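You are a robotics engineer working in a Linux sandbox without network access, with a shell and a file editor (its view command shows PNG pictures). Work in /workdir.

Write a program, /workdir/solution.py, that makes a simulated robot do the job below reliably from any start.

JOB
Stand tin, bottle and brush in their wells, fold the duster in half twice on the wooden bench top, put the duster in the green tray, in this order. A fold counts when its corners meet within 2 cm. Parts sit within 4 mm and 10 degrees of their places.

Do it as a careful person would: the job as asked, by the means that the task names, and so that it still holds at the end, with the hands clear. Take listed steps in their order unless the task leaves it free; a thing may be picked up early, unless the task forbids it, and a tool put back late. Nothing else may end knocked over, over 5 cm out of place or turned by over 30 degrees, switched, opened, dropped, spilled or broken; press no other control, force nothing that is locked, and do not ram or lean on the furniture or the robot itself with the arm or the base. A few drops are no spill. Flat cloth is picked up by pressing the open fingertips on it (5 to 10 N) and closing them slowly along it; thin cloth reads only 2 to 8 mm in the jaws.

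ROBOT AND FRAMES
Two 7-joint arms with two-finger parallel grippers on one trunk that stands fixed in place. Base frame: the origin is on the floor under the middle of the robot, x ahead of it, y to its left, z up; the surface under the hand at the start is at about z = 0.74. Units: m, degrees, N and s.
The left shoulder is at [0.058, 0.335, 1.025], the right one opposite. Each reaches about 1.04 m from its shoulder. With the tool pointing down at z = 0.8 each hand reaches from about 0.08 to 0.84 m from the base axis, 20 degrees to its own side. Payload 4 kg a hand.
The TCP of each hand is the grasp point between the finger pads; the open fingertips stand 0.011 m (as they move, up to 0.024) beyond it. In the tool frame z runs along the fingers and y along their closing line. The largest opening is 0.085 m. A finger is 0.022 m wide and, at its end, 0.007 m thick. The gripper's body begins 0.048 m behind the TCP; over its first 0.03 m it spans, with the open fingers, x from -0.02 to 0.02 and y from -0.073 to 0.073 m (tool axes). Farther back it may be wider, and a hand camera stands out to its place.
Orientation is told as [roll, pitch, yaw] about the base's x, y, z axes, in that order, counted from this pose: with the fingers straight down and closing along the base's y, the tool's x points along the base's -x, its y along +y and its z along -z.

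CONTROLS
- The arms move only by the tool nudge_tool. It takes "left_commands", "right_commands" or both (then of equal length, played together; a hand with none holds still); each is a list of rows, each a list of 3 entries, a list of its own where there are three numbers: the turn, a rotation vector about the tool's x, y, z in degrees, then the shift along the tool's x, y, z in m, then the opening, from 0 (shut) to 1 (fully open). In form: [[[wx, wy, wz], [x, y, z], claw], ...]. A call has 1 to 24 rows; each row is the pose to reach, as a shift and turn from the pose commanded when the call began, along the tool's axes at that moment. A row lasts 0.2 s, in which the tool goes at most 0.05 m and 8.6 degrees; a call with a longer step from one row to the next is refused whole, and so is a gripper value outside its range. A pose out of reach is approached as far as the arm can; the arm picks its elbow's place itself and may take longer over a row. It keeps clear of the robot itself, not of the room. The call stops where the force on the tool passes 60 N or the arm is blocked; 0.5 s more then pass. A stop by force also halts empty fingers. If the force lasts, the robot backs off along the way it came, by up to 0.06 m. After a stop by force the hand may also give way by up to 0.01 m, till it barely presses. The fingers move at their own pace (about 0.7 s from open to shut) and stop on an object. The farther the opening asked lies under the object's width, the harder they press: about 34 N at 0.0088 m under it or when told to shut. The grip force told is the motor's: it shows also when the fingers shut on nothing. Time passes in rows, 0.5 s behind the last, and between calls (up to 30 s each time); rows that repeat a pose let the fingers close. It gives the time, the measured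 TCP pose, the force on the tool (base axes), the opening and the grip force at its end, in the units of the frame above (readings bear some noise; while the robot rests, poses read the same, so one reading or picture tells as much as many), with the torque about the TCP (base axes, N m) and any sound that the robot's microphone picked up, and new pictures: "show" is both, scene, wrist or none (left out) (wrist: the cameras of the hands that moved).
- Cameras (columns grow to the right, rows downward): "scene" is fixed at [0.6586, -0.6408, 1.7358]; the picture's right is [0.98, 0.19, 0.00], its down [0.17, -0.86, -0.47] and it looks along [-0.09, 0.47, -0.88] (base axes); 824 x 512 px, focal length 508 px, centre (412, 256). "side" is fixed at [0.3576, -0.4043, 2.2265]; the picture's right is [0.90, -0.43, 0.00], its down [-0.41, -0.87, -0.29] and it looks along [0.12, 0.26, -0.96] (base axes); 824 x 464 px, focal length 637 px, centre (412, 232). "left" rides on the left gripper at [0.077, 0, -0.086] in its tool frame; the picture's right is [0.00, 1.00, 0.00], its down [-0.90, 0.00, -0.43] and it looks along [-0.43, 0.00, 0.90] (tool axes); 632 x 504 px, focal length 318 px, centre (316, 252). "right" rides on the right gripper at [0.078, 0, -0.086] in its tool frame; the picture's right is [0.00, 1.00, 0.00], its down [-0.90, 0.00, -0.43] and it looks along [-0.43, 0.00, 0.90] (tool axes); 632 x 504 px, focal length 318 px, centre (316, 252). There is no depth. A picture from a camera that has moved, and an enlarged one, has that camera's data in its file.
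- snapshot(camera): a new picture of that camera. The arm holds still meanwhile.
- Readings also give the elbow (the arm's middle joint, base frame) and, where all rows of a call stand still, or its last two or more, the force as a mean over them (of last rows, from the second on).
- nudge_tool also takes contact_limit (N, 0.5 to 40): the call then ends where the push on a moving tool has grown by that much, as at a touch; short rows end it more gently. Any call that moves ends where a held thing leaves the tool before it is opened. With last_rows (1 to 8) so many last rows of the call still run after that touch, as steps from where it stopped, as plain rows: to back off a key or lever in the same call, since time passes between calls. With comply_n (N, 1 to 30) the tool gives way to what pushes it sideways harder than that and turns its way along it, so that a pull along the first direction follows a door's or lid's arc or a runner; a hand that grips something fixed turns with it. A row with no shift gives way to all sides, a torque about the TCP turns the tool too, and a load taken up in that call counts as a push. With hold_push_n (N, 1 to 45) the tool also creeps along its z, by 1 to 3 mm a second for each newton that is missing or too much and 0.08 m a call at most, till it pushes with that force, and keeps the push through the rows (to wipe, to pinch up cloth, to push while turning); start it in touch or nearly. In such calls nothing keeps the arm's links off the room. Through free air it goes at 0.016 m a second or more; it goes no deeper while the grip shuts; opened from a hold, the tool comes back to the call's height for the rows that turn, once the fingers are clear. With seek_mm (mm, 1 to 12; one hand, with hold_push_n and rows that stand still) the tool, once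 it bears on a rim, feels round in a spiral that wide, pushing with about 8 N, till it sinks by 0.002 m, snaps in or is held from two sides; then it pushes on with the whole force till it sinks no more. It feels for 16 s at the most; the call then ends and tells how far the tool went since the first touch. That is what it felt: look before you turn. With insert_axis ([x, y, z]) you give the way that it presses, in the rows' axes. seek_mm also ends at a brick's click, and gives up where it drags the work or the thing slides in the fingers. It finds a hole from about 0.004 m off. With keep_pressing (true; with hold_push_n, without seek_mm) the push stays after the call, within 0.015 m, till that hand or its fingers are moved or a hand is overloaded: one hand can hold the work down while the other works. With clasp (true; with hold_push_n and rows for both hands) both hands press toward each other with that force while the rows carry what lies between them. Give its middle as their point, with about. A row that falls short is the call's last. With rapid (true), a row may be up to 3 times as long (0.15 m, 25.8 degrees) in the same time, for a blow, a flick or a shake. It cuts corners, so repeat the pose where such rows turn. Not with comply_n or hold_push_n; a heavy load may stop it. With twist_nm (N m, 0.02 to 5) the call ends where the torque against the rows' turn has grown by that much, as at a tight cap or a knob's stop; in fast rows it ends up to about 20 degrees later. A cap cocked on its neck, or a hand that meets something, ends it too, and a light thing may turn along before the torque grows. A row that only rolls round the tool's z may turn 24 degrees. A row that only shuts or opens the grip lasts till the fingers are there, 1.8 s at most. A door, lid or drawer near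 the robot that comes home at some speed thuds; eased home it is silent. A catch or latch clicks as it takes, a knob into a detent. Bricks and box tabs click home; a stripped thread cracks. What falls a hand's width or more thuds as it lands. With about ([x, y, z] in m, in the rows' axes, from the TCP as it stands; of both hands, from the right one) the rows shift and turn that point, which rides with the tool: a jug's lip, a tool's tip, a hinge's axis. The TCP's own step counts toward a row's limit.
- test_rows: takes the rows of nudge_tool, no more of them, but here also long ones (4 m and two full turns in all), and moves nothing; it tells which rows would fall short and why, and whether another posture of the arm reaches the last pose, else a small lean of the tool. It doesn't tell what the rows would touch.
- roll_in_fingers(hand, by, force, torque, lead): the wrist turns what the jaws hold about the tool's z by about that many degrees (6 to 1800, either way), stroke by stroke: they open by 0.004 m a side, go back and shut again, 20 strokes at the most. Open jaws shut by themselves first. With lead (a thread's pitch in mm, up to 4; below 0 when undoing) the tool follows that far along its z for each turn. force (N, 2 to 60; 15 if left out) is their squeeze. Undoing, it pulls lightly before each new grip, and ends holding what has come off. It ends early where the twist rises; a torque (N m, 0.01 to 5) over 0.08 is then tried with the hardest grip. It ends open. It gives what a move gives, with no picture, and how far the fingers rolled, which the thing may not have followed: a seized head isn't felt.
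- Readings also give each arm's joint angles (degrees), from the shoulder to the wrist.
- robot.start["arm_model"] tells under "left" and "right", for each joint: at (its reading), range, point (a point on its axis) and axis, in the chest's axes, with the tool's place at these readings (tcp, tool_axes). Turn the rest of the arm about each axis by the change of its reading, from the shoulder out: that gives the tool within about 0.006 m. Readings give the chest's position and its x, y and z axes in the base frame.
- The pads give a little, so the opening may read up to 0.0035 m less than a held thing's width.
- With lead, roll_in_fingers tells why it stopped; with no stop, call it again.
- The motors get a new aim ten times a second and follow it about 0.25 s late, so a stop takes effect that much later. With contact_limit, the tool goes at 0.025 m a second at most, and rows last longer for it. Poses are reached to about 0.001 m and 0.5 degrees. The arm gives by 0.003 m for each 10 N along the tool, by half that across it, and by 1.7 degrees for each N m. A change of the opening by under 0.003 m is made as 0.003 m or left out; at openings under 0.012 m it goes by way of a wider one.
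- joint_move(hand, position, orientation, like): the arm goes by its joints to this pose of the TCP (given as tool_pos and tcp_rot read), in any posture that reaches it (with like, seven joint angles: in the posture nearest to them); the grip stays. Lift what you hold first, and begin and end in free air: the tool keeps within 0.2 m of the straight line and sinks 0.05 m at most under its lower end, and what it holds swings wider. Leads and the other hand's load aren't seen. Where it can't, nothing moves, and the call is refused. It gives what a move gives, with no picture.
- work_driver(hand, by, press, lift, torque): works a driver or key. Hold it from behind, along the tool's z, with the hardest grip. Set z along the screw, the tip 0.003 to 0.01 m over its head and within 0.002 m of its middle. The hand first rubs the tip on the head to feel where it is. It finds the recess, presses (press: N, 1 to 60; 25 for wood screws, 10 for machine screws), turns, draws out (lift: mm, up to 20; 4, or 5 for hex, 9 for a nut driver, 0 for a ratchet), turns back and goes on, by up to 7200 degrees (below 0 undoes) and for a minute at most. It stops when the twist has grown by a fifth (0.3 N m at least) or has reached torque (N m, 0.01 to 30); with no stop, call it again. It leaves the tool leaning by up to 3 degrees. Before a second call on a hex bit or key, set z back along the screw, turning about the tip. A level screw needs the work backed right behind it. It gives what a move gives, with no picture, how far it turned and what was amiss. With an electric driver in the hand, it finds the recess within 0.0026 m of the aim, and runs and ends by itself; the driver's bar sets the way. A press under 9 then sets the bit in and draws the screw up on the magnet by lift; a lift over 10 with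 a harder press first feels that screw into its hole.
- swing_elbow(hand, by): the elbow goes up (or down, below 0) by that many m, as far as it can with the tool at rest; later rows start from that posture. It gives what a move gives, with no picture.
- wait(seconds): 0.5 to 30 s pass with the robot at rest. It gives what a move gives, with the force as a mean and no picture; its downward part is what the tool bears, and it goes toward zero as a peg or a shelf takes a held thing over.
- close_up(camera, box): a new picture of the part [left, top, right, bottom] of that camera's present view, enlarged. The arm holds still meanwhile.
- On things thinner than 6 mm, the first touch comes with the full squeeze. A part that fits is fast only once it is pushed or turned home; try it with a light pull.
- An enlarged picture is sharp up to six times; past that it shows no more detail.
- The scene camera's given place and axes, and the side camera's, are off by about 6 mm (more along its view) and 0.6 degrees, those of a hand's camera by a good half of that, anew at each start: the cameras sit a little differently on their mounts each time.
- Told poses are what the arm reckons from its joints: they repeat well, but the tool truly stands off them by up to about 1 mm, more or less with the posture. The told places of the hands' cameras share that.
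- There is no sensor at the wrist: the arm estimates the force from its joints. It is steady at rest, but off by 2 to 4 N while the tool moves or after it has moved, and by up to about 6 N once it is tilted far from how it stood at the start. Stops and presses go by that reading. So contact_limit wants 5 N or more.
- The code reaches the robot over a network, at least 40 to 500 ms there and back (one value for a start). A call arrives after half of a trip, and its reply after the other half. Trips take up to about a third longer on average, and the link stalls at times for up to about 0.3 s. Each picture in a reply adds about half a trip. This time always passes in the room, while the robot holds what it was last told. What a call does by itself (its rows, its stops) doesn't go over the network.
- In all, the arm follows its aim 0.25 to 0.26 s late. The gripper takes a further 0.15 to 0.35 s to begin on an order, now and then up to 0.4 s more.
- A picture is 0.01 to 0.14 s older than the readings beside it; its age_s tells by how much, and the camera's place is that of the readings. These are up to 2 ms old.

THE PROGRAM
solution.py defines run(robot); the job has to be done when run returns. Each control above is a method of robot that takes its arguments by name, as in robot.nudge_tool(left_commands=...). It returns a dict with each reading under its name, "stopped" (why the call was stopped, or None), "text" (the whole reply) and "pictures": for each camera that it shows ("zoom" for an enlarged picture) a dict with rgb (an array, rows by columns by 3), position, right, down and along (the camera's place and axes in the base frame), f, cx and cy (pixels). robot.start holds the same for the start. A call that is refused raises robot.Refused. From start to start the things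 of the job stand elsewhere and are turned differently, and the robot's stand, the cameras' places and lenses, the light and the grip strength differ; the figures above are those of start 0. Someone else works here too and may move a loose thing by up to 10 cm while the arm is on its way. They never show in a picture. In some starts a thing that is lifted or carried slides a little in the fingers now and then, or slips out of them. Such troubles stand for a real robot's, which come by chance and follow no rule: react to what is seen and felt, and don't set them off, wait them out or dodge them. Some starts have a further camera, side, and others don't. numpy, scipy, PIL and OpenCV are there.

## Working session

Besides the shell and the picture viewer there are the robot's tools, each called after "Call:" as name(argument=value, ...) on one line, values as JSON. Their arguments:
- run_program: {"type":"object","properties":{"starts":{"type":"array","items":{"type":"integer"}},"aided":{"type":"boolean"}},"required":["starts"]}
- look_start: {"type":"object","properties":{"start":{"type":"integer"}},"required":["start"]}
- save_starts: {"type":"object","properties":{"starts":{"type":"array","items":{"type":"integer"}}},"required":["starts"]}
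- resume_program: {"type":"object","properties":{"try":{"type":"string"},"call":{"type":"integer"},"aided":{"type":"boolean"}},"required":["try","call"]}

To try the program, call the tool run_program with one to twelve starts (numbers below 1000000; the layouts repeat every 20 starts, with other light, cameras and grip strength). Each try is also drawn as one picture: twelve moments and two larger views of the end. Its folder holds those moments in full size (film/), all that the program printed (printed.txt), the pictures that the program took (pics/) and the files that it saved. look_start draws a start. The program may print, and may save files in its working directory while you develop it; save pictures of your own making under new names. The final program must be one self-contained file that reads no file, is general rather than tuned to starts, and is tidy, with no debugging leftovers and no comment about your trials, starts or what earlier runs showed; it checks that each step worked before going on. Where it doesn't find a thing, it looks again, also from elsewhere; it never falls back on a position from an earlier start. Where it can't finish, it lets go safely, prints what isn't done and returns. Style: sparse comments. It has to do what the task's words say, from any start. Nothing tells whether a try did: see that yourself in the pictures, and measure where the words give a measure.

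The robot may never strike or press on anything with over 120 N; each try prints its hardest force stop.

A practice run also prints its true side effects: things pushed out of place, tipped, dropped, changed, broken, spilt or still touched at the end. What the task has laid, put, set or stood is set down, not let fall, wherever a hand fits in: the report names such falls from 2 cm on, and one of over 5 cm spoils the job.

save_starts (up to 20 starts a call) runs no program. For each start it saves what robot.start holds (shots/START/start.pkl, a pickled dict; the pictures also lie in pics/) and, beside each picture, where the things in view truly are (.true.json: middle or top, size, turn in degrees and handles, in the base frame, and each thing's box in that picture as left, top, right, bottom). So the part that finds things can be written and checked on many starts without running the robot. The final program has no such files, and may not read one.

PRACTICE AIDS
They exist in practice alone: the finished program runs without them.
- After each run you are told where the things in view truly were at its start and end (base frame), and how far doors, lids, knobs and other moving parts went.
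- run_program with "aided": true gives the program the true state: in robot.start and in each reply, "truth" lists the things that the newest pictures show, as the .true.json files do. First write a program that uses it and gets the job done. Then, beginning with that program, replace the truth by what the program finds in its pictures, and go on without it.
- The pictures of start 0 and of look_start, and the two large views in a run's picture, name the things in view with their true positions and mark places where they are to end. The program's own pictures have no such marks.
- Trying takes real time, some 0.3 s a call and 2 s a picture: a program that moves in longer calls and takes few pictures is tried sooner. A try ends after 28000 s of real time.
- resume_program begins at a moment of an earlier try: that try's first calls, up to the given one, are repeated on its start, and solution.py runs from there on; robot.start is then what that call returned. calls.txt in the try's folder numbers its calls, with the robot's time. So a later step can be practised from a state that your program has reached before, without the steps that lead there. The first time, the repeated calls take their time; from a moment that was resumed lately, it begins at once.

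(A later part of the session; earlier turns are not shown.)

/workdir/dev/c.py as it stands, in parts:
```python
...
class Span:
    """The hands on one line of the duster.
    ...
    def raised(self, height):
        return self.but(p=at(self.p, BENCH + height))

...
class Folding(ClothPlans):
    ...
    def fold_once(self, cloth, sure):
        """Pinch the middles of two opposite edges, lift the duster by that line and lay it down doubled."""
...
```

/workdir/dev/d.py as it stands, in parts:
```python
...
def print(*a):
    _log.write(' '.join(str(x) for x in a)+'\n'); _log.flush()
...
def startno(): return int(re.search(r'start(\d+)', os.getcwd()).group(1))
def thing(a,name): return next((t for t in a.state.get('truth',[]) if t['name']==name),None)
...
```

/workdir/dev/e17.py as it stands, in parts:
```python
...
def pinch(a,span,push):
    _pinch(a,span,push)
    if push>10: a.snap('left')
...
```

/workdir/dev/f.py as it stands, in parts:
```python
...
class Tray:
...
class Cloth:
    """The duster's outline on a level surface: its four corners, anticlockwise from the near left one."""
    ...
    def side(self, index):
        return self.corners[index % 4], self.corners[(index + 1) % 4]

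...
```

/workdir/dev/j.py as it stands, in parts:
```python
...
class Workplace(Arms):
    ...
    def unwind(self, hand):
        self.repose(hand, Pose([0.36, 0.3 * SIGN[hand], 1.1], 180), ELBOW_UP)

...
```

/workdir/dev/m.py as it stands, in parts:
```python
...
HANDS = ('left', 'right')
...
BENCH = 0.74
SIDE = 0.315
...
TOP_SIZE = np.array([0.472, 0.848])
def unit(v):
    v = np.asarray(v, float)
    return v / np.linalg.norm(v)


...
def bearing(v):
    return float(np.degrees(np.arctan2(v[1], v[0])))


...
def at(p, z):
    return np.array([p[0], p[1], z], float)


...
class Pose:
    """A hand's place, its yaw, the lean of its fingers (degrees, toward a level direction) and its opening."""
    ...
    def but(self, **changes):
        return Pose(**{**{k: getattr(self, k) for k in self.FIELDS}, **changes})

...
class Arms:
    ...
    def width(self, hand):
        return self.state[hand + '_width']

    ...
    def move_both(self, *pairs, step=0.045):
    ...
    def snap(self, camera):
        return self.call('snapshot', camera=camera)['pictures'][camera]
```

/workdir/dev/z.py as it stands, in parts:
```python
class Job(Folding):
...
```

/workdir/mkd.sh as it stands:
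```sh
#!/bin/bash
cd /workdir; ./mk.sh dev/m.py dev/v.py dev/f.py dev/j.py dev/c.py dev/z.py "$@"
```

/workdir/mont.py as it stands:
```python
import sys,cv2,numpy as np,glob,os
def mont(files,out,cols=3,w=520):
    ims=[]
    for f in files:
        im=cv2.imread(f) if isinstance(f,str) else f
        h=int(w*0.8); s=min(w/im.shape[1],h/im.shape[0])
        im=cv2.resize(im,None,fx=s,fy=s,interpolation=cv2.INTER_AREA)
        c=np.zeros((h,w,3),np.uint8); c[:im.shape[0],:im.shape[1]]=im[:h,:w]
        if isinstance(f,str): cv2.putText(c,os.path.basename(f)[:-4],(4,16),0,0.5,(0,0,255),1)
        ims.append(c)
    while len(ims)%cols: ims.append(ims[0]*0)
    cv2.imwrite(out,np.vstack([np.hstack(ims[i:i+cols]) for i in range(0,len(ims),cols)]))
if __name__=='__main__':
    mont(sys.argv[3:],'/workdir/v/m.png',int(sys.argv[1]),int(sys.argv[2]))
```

View /workdir/v/m.png

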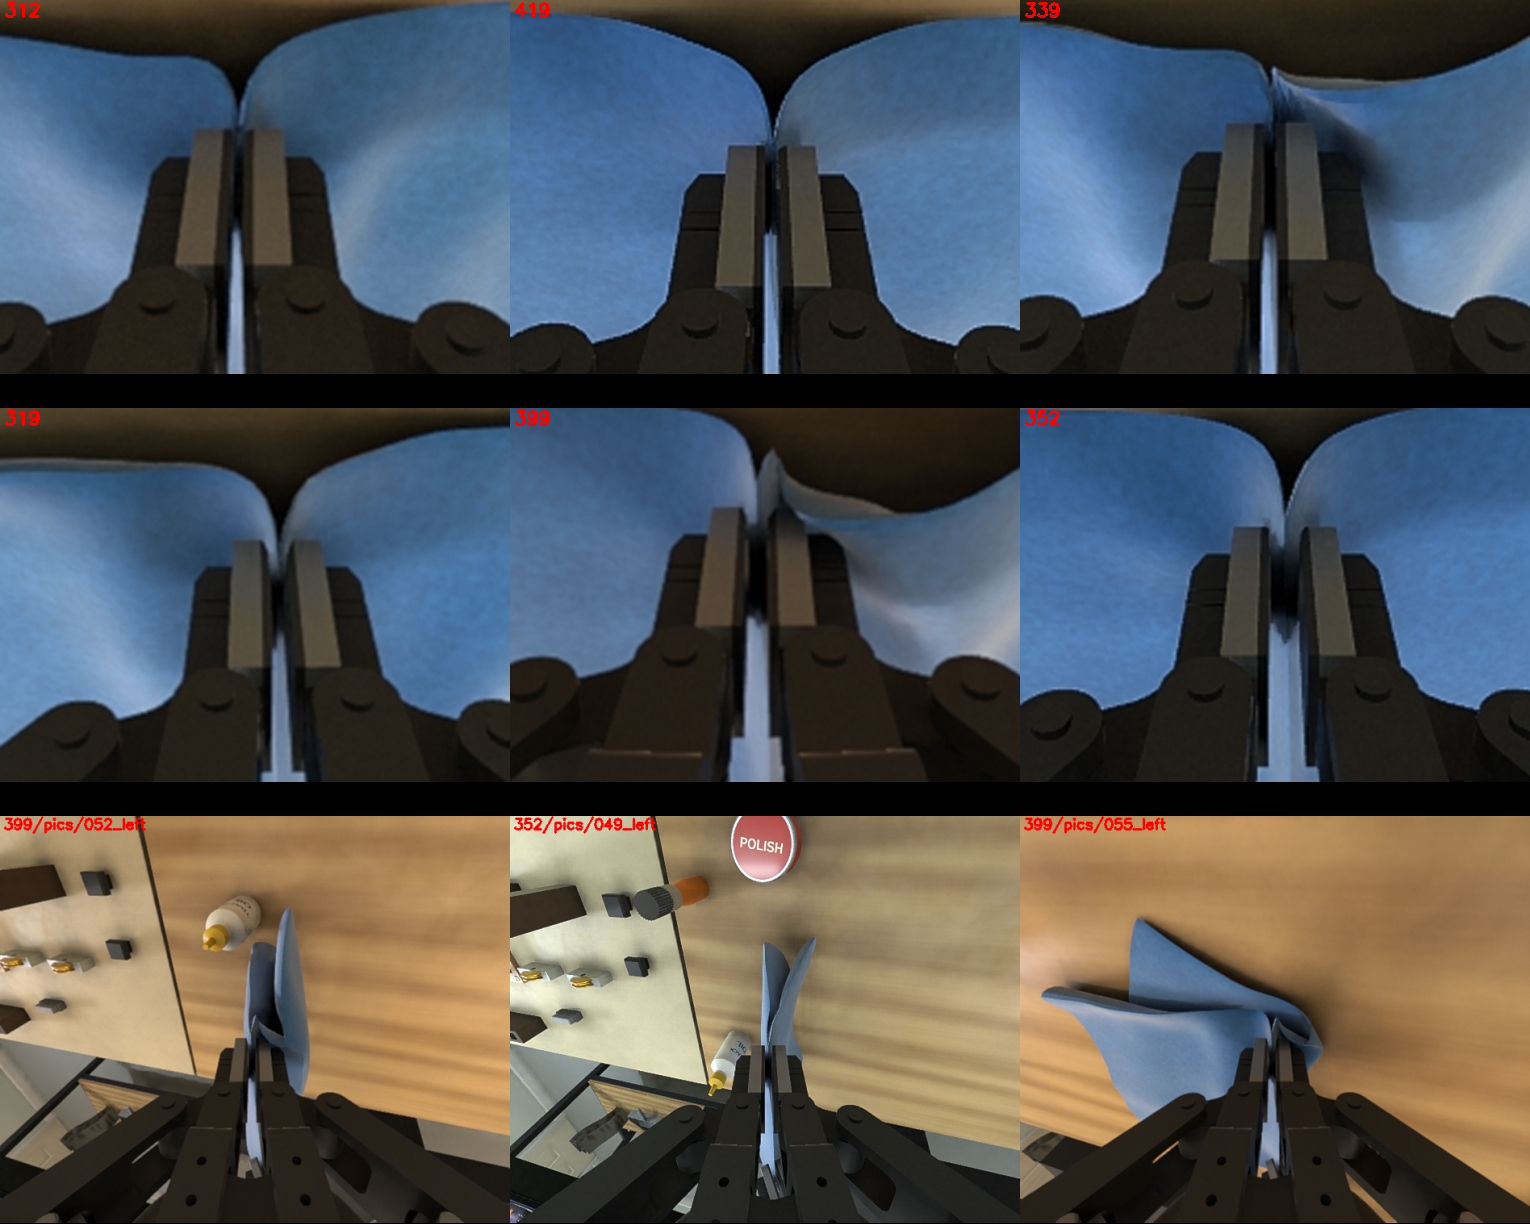

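```bash
cd /workdir && cat > dev/lab.py <<'E'

def quick(robot):
    a=Job(robot); b=np.array(thing(a,'wooden bench top')['top'][:2]); a.low,a.high=b-TOP_SIZE/2,b+TOP_SIZE/2
    t=thing(a,'green tray'); a.tray=Tray(*t['centre'][:2],t['yaw'])
    C=np.array(thing(a,'duster')['own_corners']); cloth=Cloth(C,BENCH,True)
    for h in HANDS:
        if a.state[h+'_joint angles'][1]<0: a.unwind(h)
    left,right=np.mean(cloth.side(3),0),np.mean(cloth.side(1),0)
    span=Span((left+right)/2,bearing(left-right),np.linalg.norm(left-right)/2-.02,(-4,-184),gap=.04)
    a.move_both(span.raised(.12)); a.come_over=lambda s:True
    a.fold_once(cloth,True); del a.come_over
    return a
def OC(a): return np.array(thing(a,'duster')['own_corners'])
E
cat > dev/e18.py <<'E'

VAR={'flat':(0,23,.010,22),'tip':(10,20,.012,22)}
def run(robot):
  try:
    a=quick(robot); k=startno()//20+startno()%2
    for i,row in enumerate((8,3,13)):
        name=list(VAR)[(k+i)%2]; sl,sr,inn,push=VAR[name]
        C=OC(a); K=np.array(thing(a,'duster')['corners']); u=unit(at(C[3]-C[2],0))
        if i==0: print('K',np.round(K[:,:2]*1000).tolist(),np.round(C[:,:2]*1000).tolist())
        base=C[2:].mean(0) if row==8 else C[2]+u*SIDE*3/16 if row==3 else C[3]-u*SIDE*3/16
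        acr=np.cross(u,Z); loose=base+acr*.017; spine=base+acr*(SIDE/2-inn)
        span=Span((loose+spine)/2,bearing(acr),np.linalg.norm(spine-loose)/2,(180,-180),(sl,sr),gap=.04).raised(.014)
        if i==0:
            a.move_both({'left':Pose([.62,.25,.9],180),'right':span.raised(.12)['right']},span.raised(.12))
        a.move_both(span.raised(.05),span)
        L=lambda: np.array([np.linalg.norm(OC(a)[0]-OC(a)[1]),np.linalg.norm(OC(a)[3]-OC(a)[2])])*1000
        l0=L(); a.pinch(span,push); p=a.snap('left')
        cv2.imwrite(f'p{i}_{name}.png',p['rgb'][200:400,190:442,::-1])
        print('RES',name,row,'w%.1f/%.1f'%(a.width('left')*1000,a.width('right')*1000),np.round(l0-L()))
        if i<2: a.move_both(span.but(gap=0).raised(.014),span.but(gap=.04).raised(.014),span.raised(.05),step=.02)
  except Exception: print(traceback.format_exc())
E
./mkd.sh dev/d.py dev/lab.py dev/e18.py; grep -h AIM runs/041*/log.txt
```

```text
AIM mid bottom [-17.6   0.4] top [-22.1   0.4] turn -0.1 -1.4 hand [-0.6  0.2]
AIM mid bottom [-19.6  -1. ] top [-23.6  -0.6] turn -0.4 -0.9 hand [0.4 1. ]
AIM mid bottom [-18.    1.9] top [-22.5   2.4] turn 0.5 -0.5 hand [-0.   0.2]
AIM mid bottom [-15.7  -1.8] top [-23.2  -0.3] turn 0.0 -0.9 hand [ 0.1 -0.7]
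AIM mid bottom [-21.2  -1. ] top [-26.2  -1. ] turn -0.0 -0.7 hand [ 0.2 -1.2]
AIM mid bottom [-19.6  -1.3] top [-24.6  -1.3] turn -0.4 -1.3 hand [-0.1 -0.6]
AIM mid bottom [-16.2  -0.7] top [-21.7   0.3] turn 0.1 -0.5 hand [ 0.2 -0. ]
AIM mid bottom [-21.1  -0.7] top [-25.6  -0.3] turn -0.1 -1.3 hand [0.  0.1]
AIM mid bottom [-17.2  -0.7] top [-22.7   0.4] turn 0.6 -0.7 hand [-0.5 -0.8]
AIM mid bottom [-15.6  -1.6] top [-20.6  -1.6] turn 0.4 -0.7 hand [-0.1  0.1]
AIM mid bottom [-18.7  -2.5] top [-23.6  -1.5] turn 0.3 -0.5 hand [-0.4  0. ]
AIM mid bottom [-22.6  -2. ] top [-26.1   0.1] turn 0.1 -0.7 hand [-0.1 -0.7]
```

Call:
run_program(starts=[312,332,352,372,392,412,319,339,359,379,399,419], aided=true)

```text
start 312: the program ran to its end; ended at 83 s after 33 calls; force stops 0; side effects: duster is still touched; picture: runs/049_start312/film.png
truly, at the start (base frame, m): green tray middle [0.578, -0.258, 0.752], turned -11.0 degrees; polish tin middle [0.668, 0.288, 0.758], turned -98.0 degrees; oil bottle middle [0.441, 0.335, 0.789], turned 40.0 degrees; track brush middle [0.632, 0.363, 0.783], turned 88.0 degrees; duster middle [0.549, 0.067, 0.742], its own corners [[0.375, 0.207, 0.741], [0.407, -0.104, 0.741], [0.724, -0.069, 0.742], [0.689, 0.227, 0.741]], 98% lying open; wooden bench top top [0.562, -0.025, 0.74], turned 90.0 degrees; green tray top [0.539, -0.251, 0.744], turned -11.0 degrees; guide block middle [0.545, 0.455, 0.751], turned -90.0 degrees; guide block middle [0.615, 0.455, 0.751], turned -90.0 degrees; sash stile middle [0.615, 0.53, 0.8], turned -180.0 degrees; sash roller middle [0.52, 0.54, 0.758], turned -90.0 degrees
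truly, at the end (base frame, m): green tray middle [0.578, -0.258, 0.752], turned -11.0 degrees; polish tin middle [0.668, 0.288, 0.758], turned -98.0 degrees; oil bottle middle [0.441, 0.335, 0.789], turned 40.0 degrees; track brush middle [0.632, 0.363, 0.783], turned 88.0 degrees; duster middle [0.474, 0.061, 0.745], its own corners [[0.399, 0.192, 0.742], [0.397, -0.085, 0.743], [0.398, -0.084, 0.741], [0.407, 0.192, 0.741]], 45% lying open; wooden bench top top [0.562, -0.025, 0.74], turned 90.0 degrees; green tray top [0.539, -0.251, 0.744], turned -11.0 degrees; guide block middle [0.615, 0.455, 0.751], turned -90.0 degrees; sash stile middle [0.615, 0.53, 0.8], turned -180.0 degrees; sash roller middle [0.52, 0.54, 0.758], turned -90.0 degrees

start 332: the program ran to its end; ended at 88 s after 33 calls; force stops 0; side effects: duster is still touched; picture: runs/049_start332/film.png
truly, at the start (base frame, m): green tray middle [0.578, -0.258, 0.752], turned -11.0 degrees; polish tin middle [0.668, 0.288, 0.758], turned -98.0 degrees; oil bottle middle [0.441, 0.335, 0.789], turned 40.0 degrees; track brush middle [0.632, 0.363, 0.783], turned 88.0 degrees; duster middle [0.549, 0.067, 0.742], its own corners [[0.375, 0.207, 0.741], [0.407, -0.104, 0.741], [0.724, -0.069, 0.742], [0.689, 0.227, 0.741]], 98% lying open; wooden bench top top [0.562, -0.025, 0.74], turned 90.0 degrees; green tray top [0.539, -0.251, 0.744], turned -11.0 degrees; guide block middle [0.545, 0.455, 0.751], turned -90.0 degrees; guide block middle [0.615, 0.455, 0.751], turned -90.0 degrees; sash stile middle [0.615, 0.53, 0.8], turned -180.0 degrees; sash roller middle [0.52, 0.54, 0.758], turned -90.0 degrees; rivet carton middle [0.56, -0.51, 0.748], turned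 0.0 degrees; roller carton middle [0.425, -0.51, 0.75], turned 0.0 degrees
truly, at the end (base frame, m): green tray middle [0.578, -0.258, 0.752], turned -11.0 degrees; polish tin middle [0.668, 0.288, 0.758], turned -98.0 degrees; oil bottle middle [0.441, 0.335, 0.789], turned 40.0 degrees; track brush middle [0.632, 0.363, 0.783], turned 88.0 degrees; duster middle [0.472, 0.056, 0.746], its own corners [[0.399, 0.179, 0.741], [0.412, -0.087, 0.742], [0.41, -0.084, 0.741], [0.408, 0.18, 0.741]], 40% lying open; wooden bench top top [0.562, -0.025, 0.74], turned 90.0 degrees; guide block middle [0.545, 0.455, 0.751], turned -90.0 degrees; guide block middle [0.615, 0.455, 0.751], turned -90.0 degrees; sash stile middle [0.615, 0.53, 0.8], turned -180.0 degrees; sash roller middle [0.52, 0.54, 0.758], turned -90.0 degrees

start 352: the program ran to its end; ended at 75 s after 33 calls; force stops 0; side effects: duster is still touched; picture: runs/049_start352/film.png
truly, at the start (base frame, m): green tray middle [0.578, -0.258, 0.752], turned -11.0 degrees; polish tin middle [0.668, 0.288, 0.758], turned -98.0 degrees; oil bottle middle [0.441, 0.335, 0.789], turned 40.0 degrees; track brush middle [0.632, 0.363, 0.783], turned 88.0 degrees; duster middle [0.549, 0.067, 0.742], its own corners [[0.375, 0.207, 0.741], [0.407, -0.104, 0.741], [0.724, -0.069, 0.742], [0.689, 0.227, 0.741]], 98% lying open; wooden bench top top [0.562, -0.025, 0.74], turned 90.0 degrees; green tray top [0.539, -0.251, 0.744], turned -11.0 degrees; guide block middle [0.545, 0.455, 0.751], turned -90.0 degrees; guide block middle [0.615, 0.455, 0.751], turned -90.0 degrees; sash stile middle [0.615, 0.53, 0.8], turned -180.0 degrees; sash roller middle [0.52, 0.54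, 0.758], turned -90.0 degrees; sash stile middle [0.615, 0.615, 0.8], turned -180.0 degrees; sash roller middle [0.52, 0.625, 0.758], turned -90.0 degrees; dust seal middle [0.44, 0.625, 0.752], turned -90.0 degrees; rivet carton middle [0.56, -0.51, 0.748], turned 0.0 degrees; roller carton middle [0.425, -0.51, 0.75], turned 0.0 degrees
truly, at the end (base frame, m): green tray middle [0.578, -0.258, 0.752], turned -11.0 degrees; polish tin middle [0.668, 0.288, 0.758], turned -98.0 degrees; oil bottle middle [0.441, 0.335, 0.789], turned 40.0 degrees; track brush middle [0.632, 0.363, 0.783], turned 88.0 degrees; duster middle [0.477, 0.058, 0.744], its own corners [[0.408, 0.19, 0.742], [0.392, -0.083, 0.743], [0.393, -0.082, 0.741], [0.418, 0.2, 0.741]], 46% lying open; wooden bench top top [0.562, -0.025, 0.74], turned 90.0 degrees; green tray top [0.539, -0.251, 0.744], turned -11.0 degrees; guide block middle [0.545, 0.455, 0.751], turned -90.0 degrees; guide block middle [0.615, 0.455, 0.751], turned -90.0 degrees; sash stile middle [0.615, 0.53, 0.8], turned -180.0 degrees; sash roller middle [0.52, 0.54, 0.758], turned -90.0 degrees

start 372: the program ran to its end; ended at 76 s after 33 calls; force stops 0; side effects: duster is still touched; picture: runs/049_start372/film.png
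truly, at the start (base frame, m): green tray middle [0.578, -0.259, 0.752], turned -11.0 degrees; polish tin middle [0.668, 0.288, 0.758], turned -98.0 degrees; oil bottle middle [0.441, 0.335, 0.789], turned 40.0 degrees; track brush middle [0.632, 0.363, 0.783], turned 88.0 degrees; duster middle [0.549, 0.067, 0.742], its own corners [[0.375, 0.207, 0.741], [0.407, -0.104, 0.741], [0.724, -0.07, 0.742], [0.689, 0.227, 0.741]], 98% lying open; wooden bench top top [0.562, -0.025, 0.74], turned 90.0 degrees; green tray top [0.539, -0.251, 0.744], turned -11.0 degrees; guide block middle [0.545, 0.455, 0.751], turned -90.0 degrees; guide block middle [0.615, 0.455, 0.751], turned -90.0 degrees; sash stile middle [0.615, 0.53, 0.8], turned -180.0 degrees; sash roller middle [0.52, 0.54, 0.758], turned -90.0 degrees; rivet carton middle [0.56, -0.51, 0.748], turned 0.0 degrees; roller carton middle [0.425, -0.51, 0.75], turned 0.0 degrees
truly, at the end (base frame, m): green tray middle [0.578, -0.259, 0.752], turned -11.0 degrees; polish tin middle [0.668, 0.288, 0.758], turned -98.0 degrees; oil bottle middle [0.441, 0.335, 0.789], turned 40.0 degrees; track brush middle [0.632, 0.363, 0.783], turned 88.0 degrees; duster middle [0.476, 0.062, 0.745], its own corners [[0.403, 0.191, 0.742], [0.412, -0.089, 0.743], [0.413, -0.089, 0.741], [0.407, 0.192, 0.741]], 43% lying open; green tray top [0.539, -0.251, 0.744], turned -11.0 degrees; guide block middle [0.545, 0.455, 0.751], turned -90.0 degrees; guide block middle [0.615, 0.455, 0.751], turned -90.0 degrees; sash stile middle [0.615, 0.53, 0.8], turned -180.0 degrees

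start 392: the program ran to its end; ended at 94 s after 33 calls; force stops 0; side effects: duster is still touched; picture: runs/049_start392/film.png
truly, at the start (base frame, m): green tray middle [0.578, -0.258, 0.752], turned -11.0 degrees; polish tin middle [0.668, 0.288, 0.758], turned -98.0 degrees; oil bottle middle [0.441, 0.335, 0.789], turned 40.0 degrees; track brush middle [0.632, 0.363, 0.783], turned 88.0 degrees; duster middle [0.549, 0.067, 0.742], its own corners [[0.375, 0.207, 0.741], [0.407, -0.104, 0.741], [0.724, -0.069, 0.742], [0.689, 0.227, 0.741]], 98% lying open; wooden bench top top [0.562, -0.025, 0.74], turned 90.0 degrees; green tray top [0.539, -0.251, 0.744], turned -11.0 degrees; guide block middle [0.545, 0.455, 0.751], turned -90.0 degrees; guide block middle [0.615, 0.455, 0.751], turned -90.0 degrees; sash stile middle [0.615, 0.53, 0.8], turned -180.0 degrees; sash roller middle [0.52, 0.54, 0.758], turned -90.0 degrees; sash stile middle [0.615, 0.615, 0.8], turned -180.0 degrees; dust seal middle [0.44, 0.625, 0.752], turned -90.0 degrees; sash roller middle [0.52, 0.625, 0.758], turned -90.0 degrees; rivet carton middle [0.56, -0.51, 0.748], turned 0.0 degrees
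truly, at the end (base frame, m): green tray middle [0.578, -0.258, 0.752], turned -11.0 degrees; polish tin middle [0.668, 0.288, 0.758], turned -98.0 degrees; oil bottle middle [0.441, 0.335, 0.789], turned 40.0 degrees; track brush middle [0.632, 0.363, 0.783], turned 88.0 degrees; duster middle [0.477, 0.061, 0.745], its own corners [[0.4, 0.188, 0.742], [0.404, -0.074, 0.743], [0.408, -0.086, 0.741], [0.404, 0.187, 0.741]], 43% lying open; wooden bench top top [0.562, -0.025, 0.74], turned 90.0 degrees; green tray top [0.539, -0.251, 0.744], turned -11.0 degrees; guide block middle [0.545, 0.455, 0.751], turned -90.0 degrees; guide block middle [0.615, 0.455, 0.751], turned -90.0 degrees; sash stile middle [0.615, 0.53, 0.8], turned -180.0 degrees; sash roller middle [0.52, 0.54, 0.758], turned -90.0 degrees

start 412: the program ran to its end; ended at 79 s after 33 calls; force stops 0; side effects: duster is still touched; picture: runs/049_start412/film.png
truly, at the start (base frame, m): green tray middle [0.578, -0.258, 0.752], turned -11.0 degrees; polish tin middle [0.668, 0.288, 0.758], turned -98.0 degrees; oil bottle middle [0.441, 0.335, 0.789], turned 40.0 degrees; track brush middle [0.632, 0.363, 0.783], turned 88.0 degrees; duster middle [0.549, 0.067, 0.742], its own corners [[0.375, 0.207, 0.741], [0.407, -0.104, 0.741], [0.724, -0.069, 0.742], [0.689, 0.227, 0.741]], 98% lying open; wooden bench top top [0.562, -0.025, 0.74], turned 90.0 degrees; green tray top [0.539, -0.251, 0.744], turned -11.0 degrees; guide block middle [0.545, 0.455, 0.751], turned -90.0 degrees; guide block middle [0.615, 0.455, 0.751], turned -90.0 degrees; sash stile middle [0.615, 0.53, 0.8], turned -180.0 degrees; sash roller middle [0.52, 0.54, 0.758], turned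 -90.0 degrees; rivet carton middle [0.56, -0.51, 0.748], turned 0.0 degrees; roller carton middle [0.425, -0.51, 0.75], turned 0.0 degrees
truly, at the end (base frame, m): green tray middle [0.578, -0.258, 0.752], turned -11.0 degrees; polish tin middle [0.668, 0.288, 0.758], turned -98.0 degrees; oil bottle middle [0.441, 0.335, 0.789], turned 40.0 degrees; track brush middle [0.632, 0.363, 0.783], turned 88.0 degrees; duster middle [0.486, 0.061, 0.745], its own corners [[0.405, 0.19, 0.742], [0.414, -0.081, 0.743], [0.419, -0.091, 0.741], [0.41, 0.188, 0.741]], 46% lying open; wooden bench top top [0.562, -0.025, 0.74], turned 90.0 degrees; green tray top [0.539, -0.251, 0.744], turned -11.0 degrees; guide block middle [0.545, 0.455, 0.751], turned -90.0 degrees; guide block middle [0.615, 0.455, 0.751], turned -90.0 degrees; sash roller middle [0.52, 0.54, 0.758], turned -90.0 degrees

start 319: the program ran to its end; ended at 81 s after 33 calls; force stops 0; side effects: duster is still touched; picture: runs/049_start319/film.png
truly, at the start (base frame, m): green tray middle [0.517, -0.289, 0.752], turned 8.0 degrees; polish tin middle [0.737, 0.274, 0.758], turned -163.0 degrees; oil bottle middle [0.587, 0.302, 0.789], turned 70.0 degrees; track brush middle [0.746, 0.182, 0.783], turned 177.0 degrees; duster middle [0.524, 0.049, 0.742], its own corners [[0.355, 0.195, 0.741], [0.376, -0.117, 0.741], [0.694, -0.093, 0.742], [0.669, 0.204, 0.741]], 98% lying open; wooden bench top top [0.562, -0.025, 0.74], turned 90.0 degrees; green tray top [0.478, -0.295, 0.744], turned 8.0 degrees; rivet carton middle [0.56, -0.51, 0.748], turned 0.0 degrees; roller carton middle [0.425, -0.51, 0.75], turned 0.0 degrees
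truly, at the end (base frame, m): green tray middle [0.517, -0.289, 0.752], turned 8.0 degrees; polish tin middle [0.737, 0.274, 0.758], turned -163.0 degrees; oil bottle middle [0.587, 0.302, 0.789], turned 70.0 degrees; track brush middle [0.746, 0.182, 0.783], turned 177.0 degrees; duster middle [0.479, 0.036, 0.745], its own corners [[0.403, 0.166, 0.742], [0.405, -0.111, 0.743], [0.405, -0.108, 0.741], [0.407, 0.165, 0.741]], 46% lying open; wooden bench top top [0.562, -0.025, 0.74], turned 90.0 degrees; green tray top [0.478, -0.295, 0.744], turned 8.0 degrees; guide block middle [0.615, 0.455, 0.751], turned -90.0 degrees; sash stile middle [0.615, 0.53, 0.8], turned -180.0 degrees; sash roller middle [0.52, 0.54, 0.758], turned -90.0 degrees

start 339: the program ran to its end; ended at 81 s after 33 calls; force stops 0; side effects: duster is still touched; picture: runs/049_start339/film.png
truly, at the start (base frame, m): green tray middle [0.517, -0.289, 0.752], turned 8.0 degrees; polish tin middle [0.737, 0.274, 0.758], turned -163.0 degrees; oil bottle middle [0.587, 0.302, 0.789], turned 70.0 degrees; track brush middle [0.746, 0.182, 0.783], turned 177.0 degrees; duster middle [0.524, 0.049, 0.742], its own corners [[0.355, 0.195, 0.741], [0.376, -0.117, 0.741], [0.694, -0.093, 0.742], [0.669, 0.204, 0.741]], 98% lying open; wooden bench top top [0.562, -0.025, 0.74], turned 90.0 degrees; green tray top [0.478, -0.295, 0.744], turned 8.0 degrees
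truly, at the end (base frame, m): green tray middle [0.517, -0.289, 0.752], turned 8.0 degrees; polish tin middle [0.737, 0.274, 0.758], turned -163.0 degrees; oil bottle middle [0.587, 0.302, 0.789], turned 70.0 degrees; track brush middle [0.746, 0.182, 0.783], turned 177.0 degrees; duster middle [0.487, 0.044, 0.745], its own corners [[0.412, 0.169, 0.743], [0.409, -0.098, 0.743], [0.411, -0.094, 0.741], [0.415, 0.169, 0.741]], 44% lying open; wooden bench top top [0.562, -0.025, 0.74], turned 90.0 degrees; green tray top [0.478, -0.295, 0.744], turned 8.0 degrees; guide block middle [0.545, 0.455, 0.751], turned -90.0 degrees; guide block middle [0.615, 0.455, 0.751], turned -90.0 degrees; sash stile middle [0.615, 0.53, 0.8], turned -180.0 degrees; sash roller middle [0.52, 0.54, 0.758], turned -90.0 degrees

start 359: the program ran to its end; ended at 76 s after 33 calls; force stops 0; side effects: duster is still touched; picture: runs/049_start359/film.png
truly, at the start (base frame, m): green tray middle [0.517, -0.289, 0.752], turned 8.0 degrees; polish tin middle [0.737, 0.274, 0.758], turned -163.0 degrees; oil bottle middle [0.587, 0.302, 0.789], turned 70.0 degrees; track brush middle [0.746, 0.182, 0.783], turned 177.0 degrees; duster middle [0.524, 0.049, 0.742], its own corners [[0.355, 0.195, 0.741], [0.376, -0.117, 0.741], [0.694, -0.093, 0.742], [0.669, 0.204, 0.741]], 98% lying open; wooden bench top top [0.562, -0.025, 0.74], turned 90.0 degrees; green tray top [0.478, -0.295, 0.744], turned 8.0 degrees; guide block middle [0.545, 0.455, 0.751], turned -90.0 degrees; guide block middle [0.615, 0.455, 0.751], turned -90.0 degrees; sash stile middle [0.615, 0.53, 0.8], turned -180.0 degrees; rivet carton middle [0.56, -0.51, 0.748], turned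 0.0 degrees; roller carton middle [0.425, -0.51, 0.75], turned 0.0 degrees; sash roller middle [0.52, 0.54, 0.758], turned -90.0 degrees
truly, at the end (base frame, m): green tray middle [0.517, -0.289, 0.752], turned 8.0 degrees; polish tin middle [0.737, 0.274, 0.758], turned -163.0 degrees; oil bottle middle [0.587, 0.302, 0.789], turned 70.0 degrees; track brush middle [0.746, 0.182, 0.783], turned 177.0 degrees; duster middle [0.484, 0.037, 0.745], its own corners [[0.409, 0.165, 0.742], [0.405, -0.106, 0.743], [0.407, -0.105, 0.741], [0.415, 0.164, 0.741]], 44% lying open; wooden bench top top [0.562, -0.025, 0.74], turned 90.0 degrees; guide block middle [0.545, 0.455, 0.751], turned -90.0 degrees; guide block middle [0.615, 0.455, 0.751], turned -90.0 degrees; sash stile middle [0.615, 0.53, 0.8], turned -180.0 degrees; sash roller middle [0.52, 0.54, 0.758], turned -90.0 degrees

start 379: the program ran to its end; ended at 77 s after 33 calls; force stops 1, the hardest at 60 N; side effects: duster is still touched; picture: runs/049_start379/film.png
truly, at the start (base frame, m): green tray middle [0.517, -0.289, 0.752], turned 8.0 degrees; polish tin middle [0.737, 0.274, 0.758], turned -163.0 degrees; oil bottle middle [0.587, 0.302, 0.789], turned 70.0 degrees; track brush middle [0.746, 0.182, 0.783], turned 177.0 degrees; duster middle [0.524, 0.049, 0.742], its own corners [[0.355, 0.195, 0.741], [0.376, -0.117, 0.741], [0.694, -0.093, 0.742], [0.669, 0.204, 0.741]], 98% lying open; wooden bench top top [0.562, -0.025, 0.74], turned 90.0 degrees; green tray top [0.478, -0.295, 0.744], turned 8.0 degrees; rivet carton middle [0.56, -0.51, 0.748], turned 0.0 degrees; roller carton middle [0.425, -0.51, 0.75], turned 0.0 degrees
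truly, at the end (base frame, m): green tray middle [0.517, -0.289, 0.752], turned 8.0 degrees; polish tin middle [0.737, 0.274, 0.758], turned -163.0 degrees; oil bottle middle [0.587, 0.302, 0.789], turned 70.0 degrees; track brush middle [0.746, 0.182, 0.783], turned 177.0 degrees; duster middle [0.474, 0.042, 0.745], its own corners [[0.4, 0.174, 0.743], [0.402, -0.106, 0.743], [0.402, -0.105, 0.741], [0.404, 0.171, 0.741]], 44% lying open; wooden bench top top [0.562, -0.025, 0.74], turned 90.0 degrees; green tray top [0.478, -0.295, 0.744], turned 8.0 degrees; guide block middle [0.545, 0.455, 0.751], turned -90.0 degrees; guide block middle [0.615, 0.455, 0.751], turned -90.0 degrees; sash stile middle [0.615, 0.53, 0.8], turned -180.0 degrees; sash roller middle [0.52, 0.54, 0.758], turned -90.0 degrees

start 399: the program ran to its end; ended at 84 s after 33 calls; force stops 0; side effects: duster is still touched; picture: runs/049_start399/film.png
truly, at the start (base frame, m): green tray middle [0.517, -0.289, 0.752], turned 8.0 degrees; polish tin middle [0.737, 0.274, 0.758], turned -163.0 degrees; oil bottle middle [0.587, 0.302, 0.789], turned 70.0 degrees; track brush middle [0.746, 0.182, 0.783], turned 177.0 degrees; duster middle [0.524, 0.049, 0.742], its own corners [[0.355, 0.195, 0.741], [0.376, -0.117, 0.741], [0.694, -0.093, 0.742], [0.669, 0.204, 0.741]], 98% lying open; wooden bench top top [0.562, -0.025, 0.74], turned 90.0 degrees; green tray top [0.478, -0.295, 0.744], turned 8.0 degrees; guide block middle [0.545, 0.455, 0.751], turned -90.0 degrees; guide block middle [0.615, 0.455, 0.751], turned -90.0 degrees; rivet carton middle [0.56, -0.51, 0.748], turned 0.0 degrees; roller carton middle [0.425, -0.51, 0.75], turned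 0.0 degrees; sash stile middle [0.615, 0.53, 0.8], turned -180.0 degrees; sash roller middle [0.52, 0.54, 0.758], turned -90.0 degrees
truly, at the end (base frame, m): green tray middle [0.517, -0.289, 0.752], turned 8.0 degrees; polish tin middle [0.737, 0.274, 0.758], turned -163.0 degrees; oil bottle middle [0.587, 0.302, 0.789], turned 70.0 degrees; track brush middle [0.746, 0.182, 0.783], turned 177.0 degrees; duster middle [0.482, 0.041, 0.745], its own corners [[0.4, 0.164, 0.742], [0.417, -0.108, 0.742], [0.416, -0.107, 0.741], [0.405, 0.163, 0.741]], 44% lying open; wooden bench top top [0.562, -0.025, 0.74], turned 90.0 degrees; green tray top [0.478, -0.295, 0.744], turned 8.0 degrees; guide block middle [0.615, 0.455, 0.751], turned -90.0 degrees; sash stile middle [0.615, 0.53, 0.8], turned -180.0 degrees; sash roller middle [0.52, 0.54, 0.758], turned -90.0 degrees

start 419: the program ran to its end; ended at 78 s after 33 calls; force stops 0; side effects: duster is still touched; picture: runs/049_start419/film.png
truly, at the start (base frame, m): green tray middle [0.517, -0.289, 0.752], turned 8.0 degrees; polish tin middle [0.737, 0.274, 0.758], turned -163.0 degrees; oil bottle middle [0.587, 0.302, 0.789], turned 70.0 degrees; track brush middle [0.746, 0.182, 0.783], turned 177.0 degrees; duster middle [0.524, 0.049, 0.742], its own corners [[0.355, 0.195, 0.741], [0.376, -0.117, 0.741], [0.694, -0.093, 0.742], [0.669, 0.204, 0.741]], 98% lying open; wooden bench top top [0.562, -0.025, 0.74], turned 90.0 degrees; green tray top [0.478, -0.295, 0.744], turned 8.0 degrees; guide block middle [0.545, 0.455, 0.751], turned -90.0 degrees; guide block middle [0.615, 0.455, 0.751], turned -90.0 degrees; sash stile middle [0.615, 0.53, 0.8], turned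 -180.0 degrees; sash roller middle [0.52, 0.54, 0.758], turned -90.0 degrees; rivet carton middle [0.56, -0.51, 0.748], turned 0.0 degrees
truly, at the end (base frame, m): green tray middle [0.517, -0.289, 0.752], turned 8.0 degrees; polish tin middle [0.737, 0.274, 0.758], turned -163.0 degrees; oil bottle middle [0.587, 0.302, 0.789], turned 70.0 degrees; track brush middle [0.746, 0.182, 0.783], turned 177.0 degrees; duster middle [0.491, 0.04, 0.745], its own corners [[0.412, 0.164, 0.741], [0.42, -0.106, 0.743], [0.42, -0.105, 0.741], [0.429, 0.192, 0.741]], 45% lying open; wooden bench top top [0.562, -0.025, 0.74], turned 90.0 degrees; green tray top [0.478, -0.295, 0.744], turned 8.0 degrees; guide block middle [0.615, 0.455, 0.751], turned -90.0 degrees; sash stile middle [0.615, 0.53, 0.8], turned -180.0 degrees; sash roller middle [0.52, 0.54, 0.758], turned -90.0 degrees
```

```bash
cd /workdir; grep -h '^K' runs/049_start312/log.txt; for d in $(ls -d runs/049_start* | sort -t t -k3 -n); do echo -n "${d: -3} "; grep -m1 pinch $d/log.txt | cut -d' ' -f3 | tr '\n' ' '; grep RES $d/log.txt | cut -d' ' -f2- | tr '\n' '|'; echo; grep -e OFF -e Error $d/log.txt | head -2 | cut -c1-150; done; cat > pm.py <<'E'
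import sys,glob,cv2
from mont import mont
fs=sorted(glob.glob(f'runs/{sys.argv[1]}_start*/p[0-9]_*.png'),key=lambda f:(f.split('_')[-1],f))
ims=[]
for f in fs:
    im=cv2.imread(f); cv2.putText(im,f.split('/')[1][-3:]+' '+f.split('/')[2][:-4],(4,190),0,.55,(0,255,255),2); ims.append(im)
mont(ims,'v/m.png',6,250)
E
python3 pm.py 049
```

```text
K [[406.0, 220.0], [407.0, -98.0], [565.0, -97.0], [565.0, 219.0]] [[406.0, 220.0], [407.0, -98.0], [410.0, -99.0], [412.0, 218.0]]
312 w2.4/2.4 tip 8 w3.2/6.5 [36. 34.]|flat 3 w0.0/6.7 [6. 9.]|tip 13 w2.4/4.0 [14. 13.]|
OFF 64s left 7 0 [557. -25. 786.] 180 [0. 0.] [ 44  56  17  68 -16  58 -25] stopped in row 2 (left hand): the held thing left the tool;  stopped in ro
OFF 64s right 4 0 [417. -25. 784.] -180 [23. -0.] [ 71  40  27 119   7   9 -59] stopped in row 2 (left hand): the held thing left the tool;  stopped i
319 w2.5/2.5 flat 8 w3.2/7.2 [34. 34.]|tip 3 w2.1/4.0 [ 9. 11.]|flat 13 w2.9/3.2 [17. 17.]|
332 w2.5/2.5 flat 8 w2.8/3.1 [38. 36.]|tip 3 w2.8/1.7 [ 2. 14.]|flat 13 w3.6/3.1 [20. 17.]|
339 w2.6/2.6 tip 8 w3.5/6.4 [34. 32.]|flat 3 w0.6/3.2 [10. 13.]|tip 13 w3.5/3.2 [13. 13.]|
OFF 79s left 12 2 [565. 118. 778.] 179 [-9. -1.] [ 24  55   7  73 -10  62 -14] None 
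352 w2.3/2.3 tip 8 w6.0/7.2 [33. 35.]|flat 3 w0.0/6.4 [12. 13.]|tip 13 w4.4/2.3 [18.  3.]|
OFF 58s left 6 0 [556. -28. 786.] 179 [0. 0.] [ 30  56 -12  67  12  57 -42] stopped in row 2 (left hand): the held thing left the tool;  stopped in ro
OFF 58s right 4 0 [416. -25. 784.] -181 [23. -0.] [ 69  40  23 119  20  10 -73] stopped in row 2 (left hand): the held thing left the tool;  stopped i
359 w2.4/2.4 flat 8 w3.5/4.6 [36. 35.]|tip 3 w2.4/5.9 [10. 13.]|flat 13 w3.2/7.3 [18. 17.]|
372 w2.5/2.5 flat 8 w3.1/4.8 [32. 33.]|tip 3 w3.1/5.3 [7. 9.]|flat 13 w2.8/3.1 [21. 17.]|
379 w2.5/2.5 tip 8 w3.6/5.8 [41. 41.]|flat 3 w3.6/4.3 [5. 8.]|tip 13 w0.0/3.6 [21. 20.]|
OFF 77s left 4 0 [564. 123. 786.] 178 [-10.   0.] [ 24  54   7  72 -10  64 -12] stopped in row 2 (left hand): the held thing left the tool;  stops so 
OFF 77s right 6 0 [423. 129. 785.] -182 [20. -1.] [ 67  49  10  89  17  35 -76] stopped in row 2 (left hand): the held thing left the tool;  stops so 
392 w2.3/2.3 tip 8 w2.0/2.6 [35. 33.]|flat 3 w3.3/2.3 [21.  9.]|tip 13 w5.6/5.9 [ 7. 12.]|
OFF 55s left 3 1 [562.  58. 786.] 179 [-10.   0.] [ 22  58  -9  65   3  67 -28] stopped in row 2 (left hand): the held thing left the tool;  stopped i
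OFF 55s right 5 1 [421.  59. 785.] -181 [20. -0.] [ 70  44  20 102   6  25 -62] stopped in row 2 (left hand): the held thing left the tool;  stopped i
399 w2.3/2.3 flat 8 w5.2/4.1 [36. 34.]|tip 3 w5.5/5.5 [8. 8.]|flat 13 w4.9/3.2 [19. 19.]|
412 w2.4/2.4 flat 8 w2.4/3.3 [37. 34.]|tip 3 w3.3/2.4 [ 9. -5.]|flat 13 w2.4/4.0 [19. 22.]|
419 w2.3/2.3 tip 8 w3.1/5.7 [36. 37.]|flat 3 w3.6/3.1 [11. 12.]|tip 13 w3.6/2.3 [ 19. -10.]|
```

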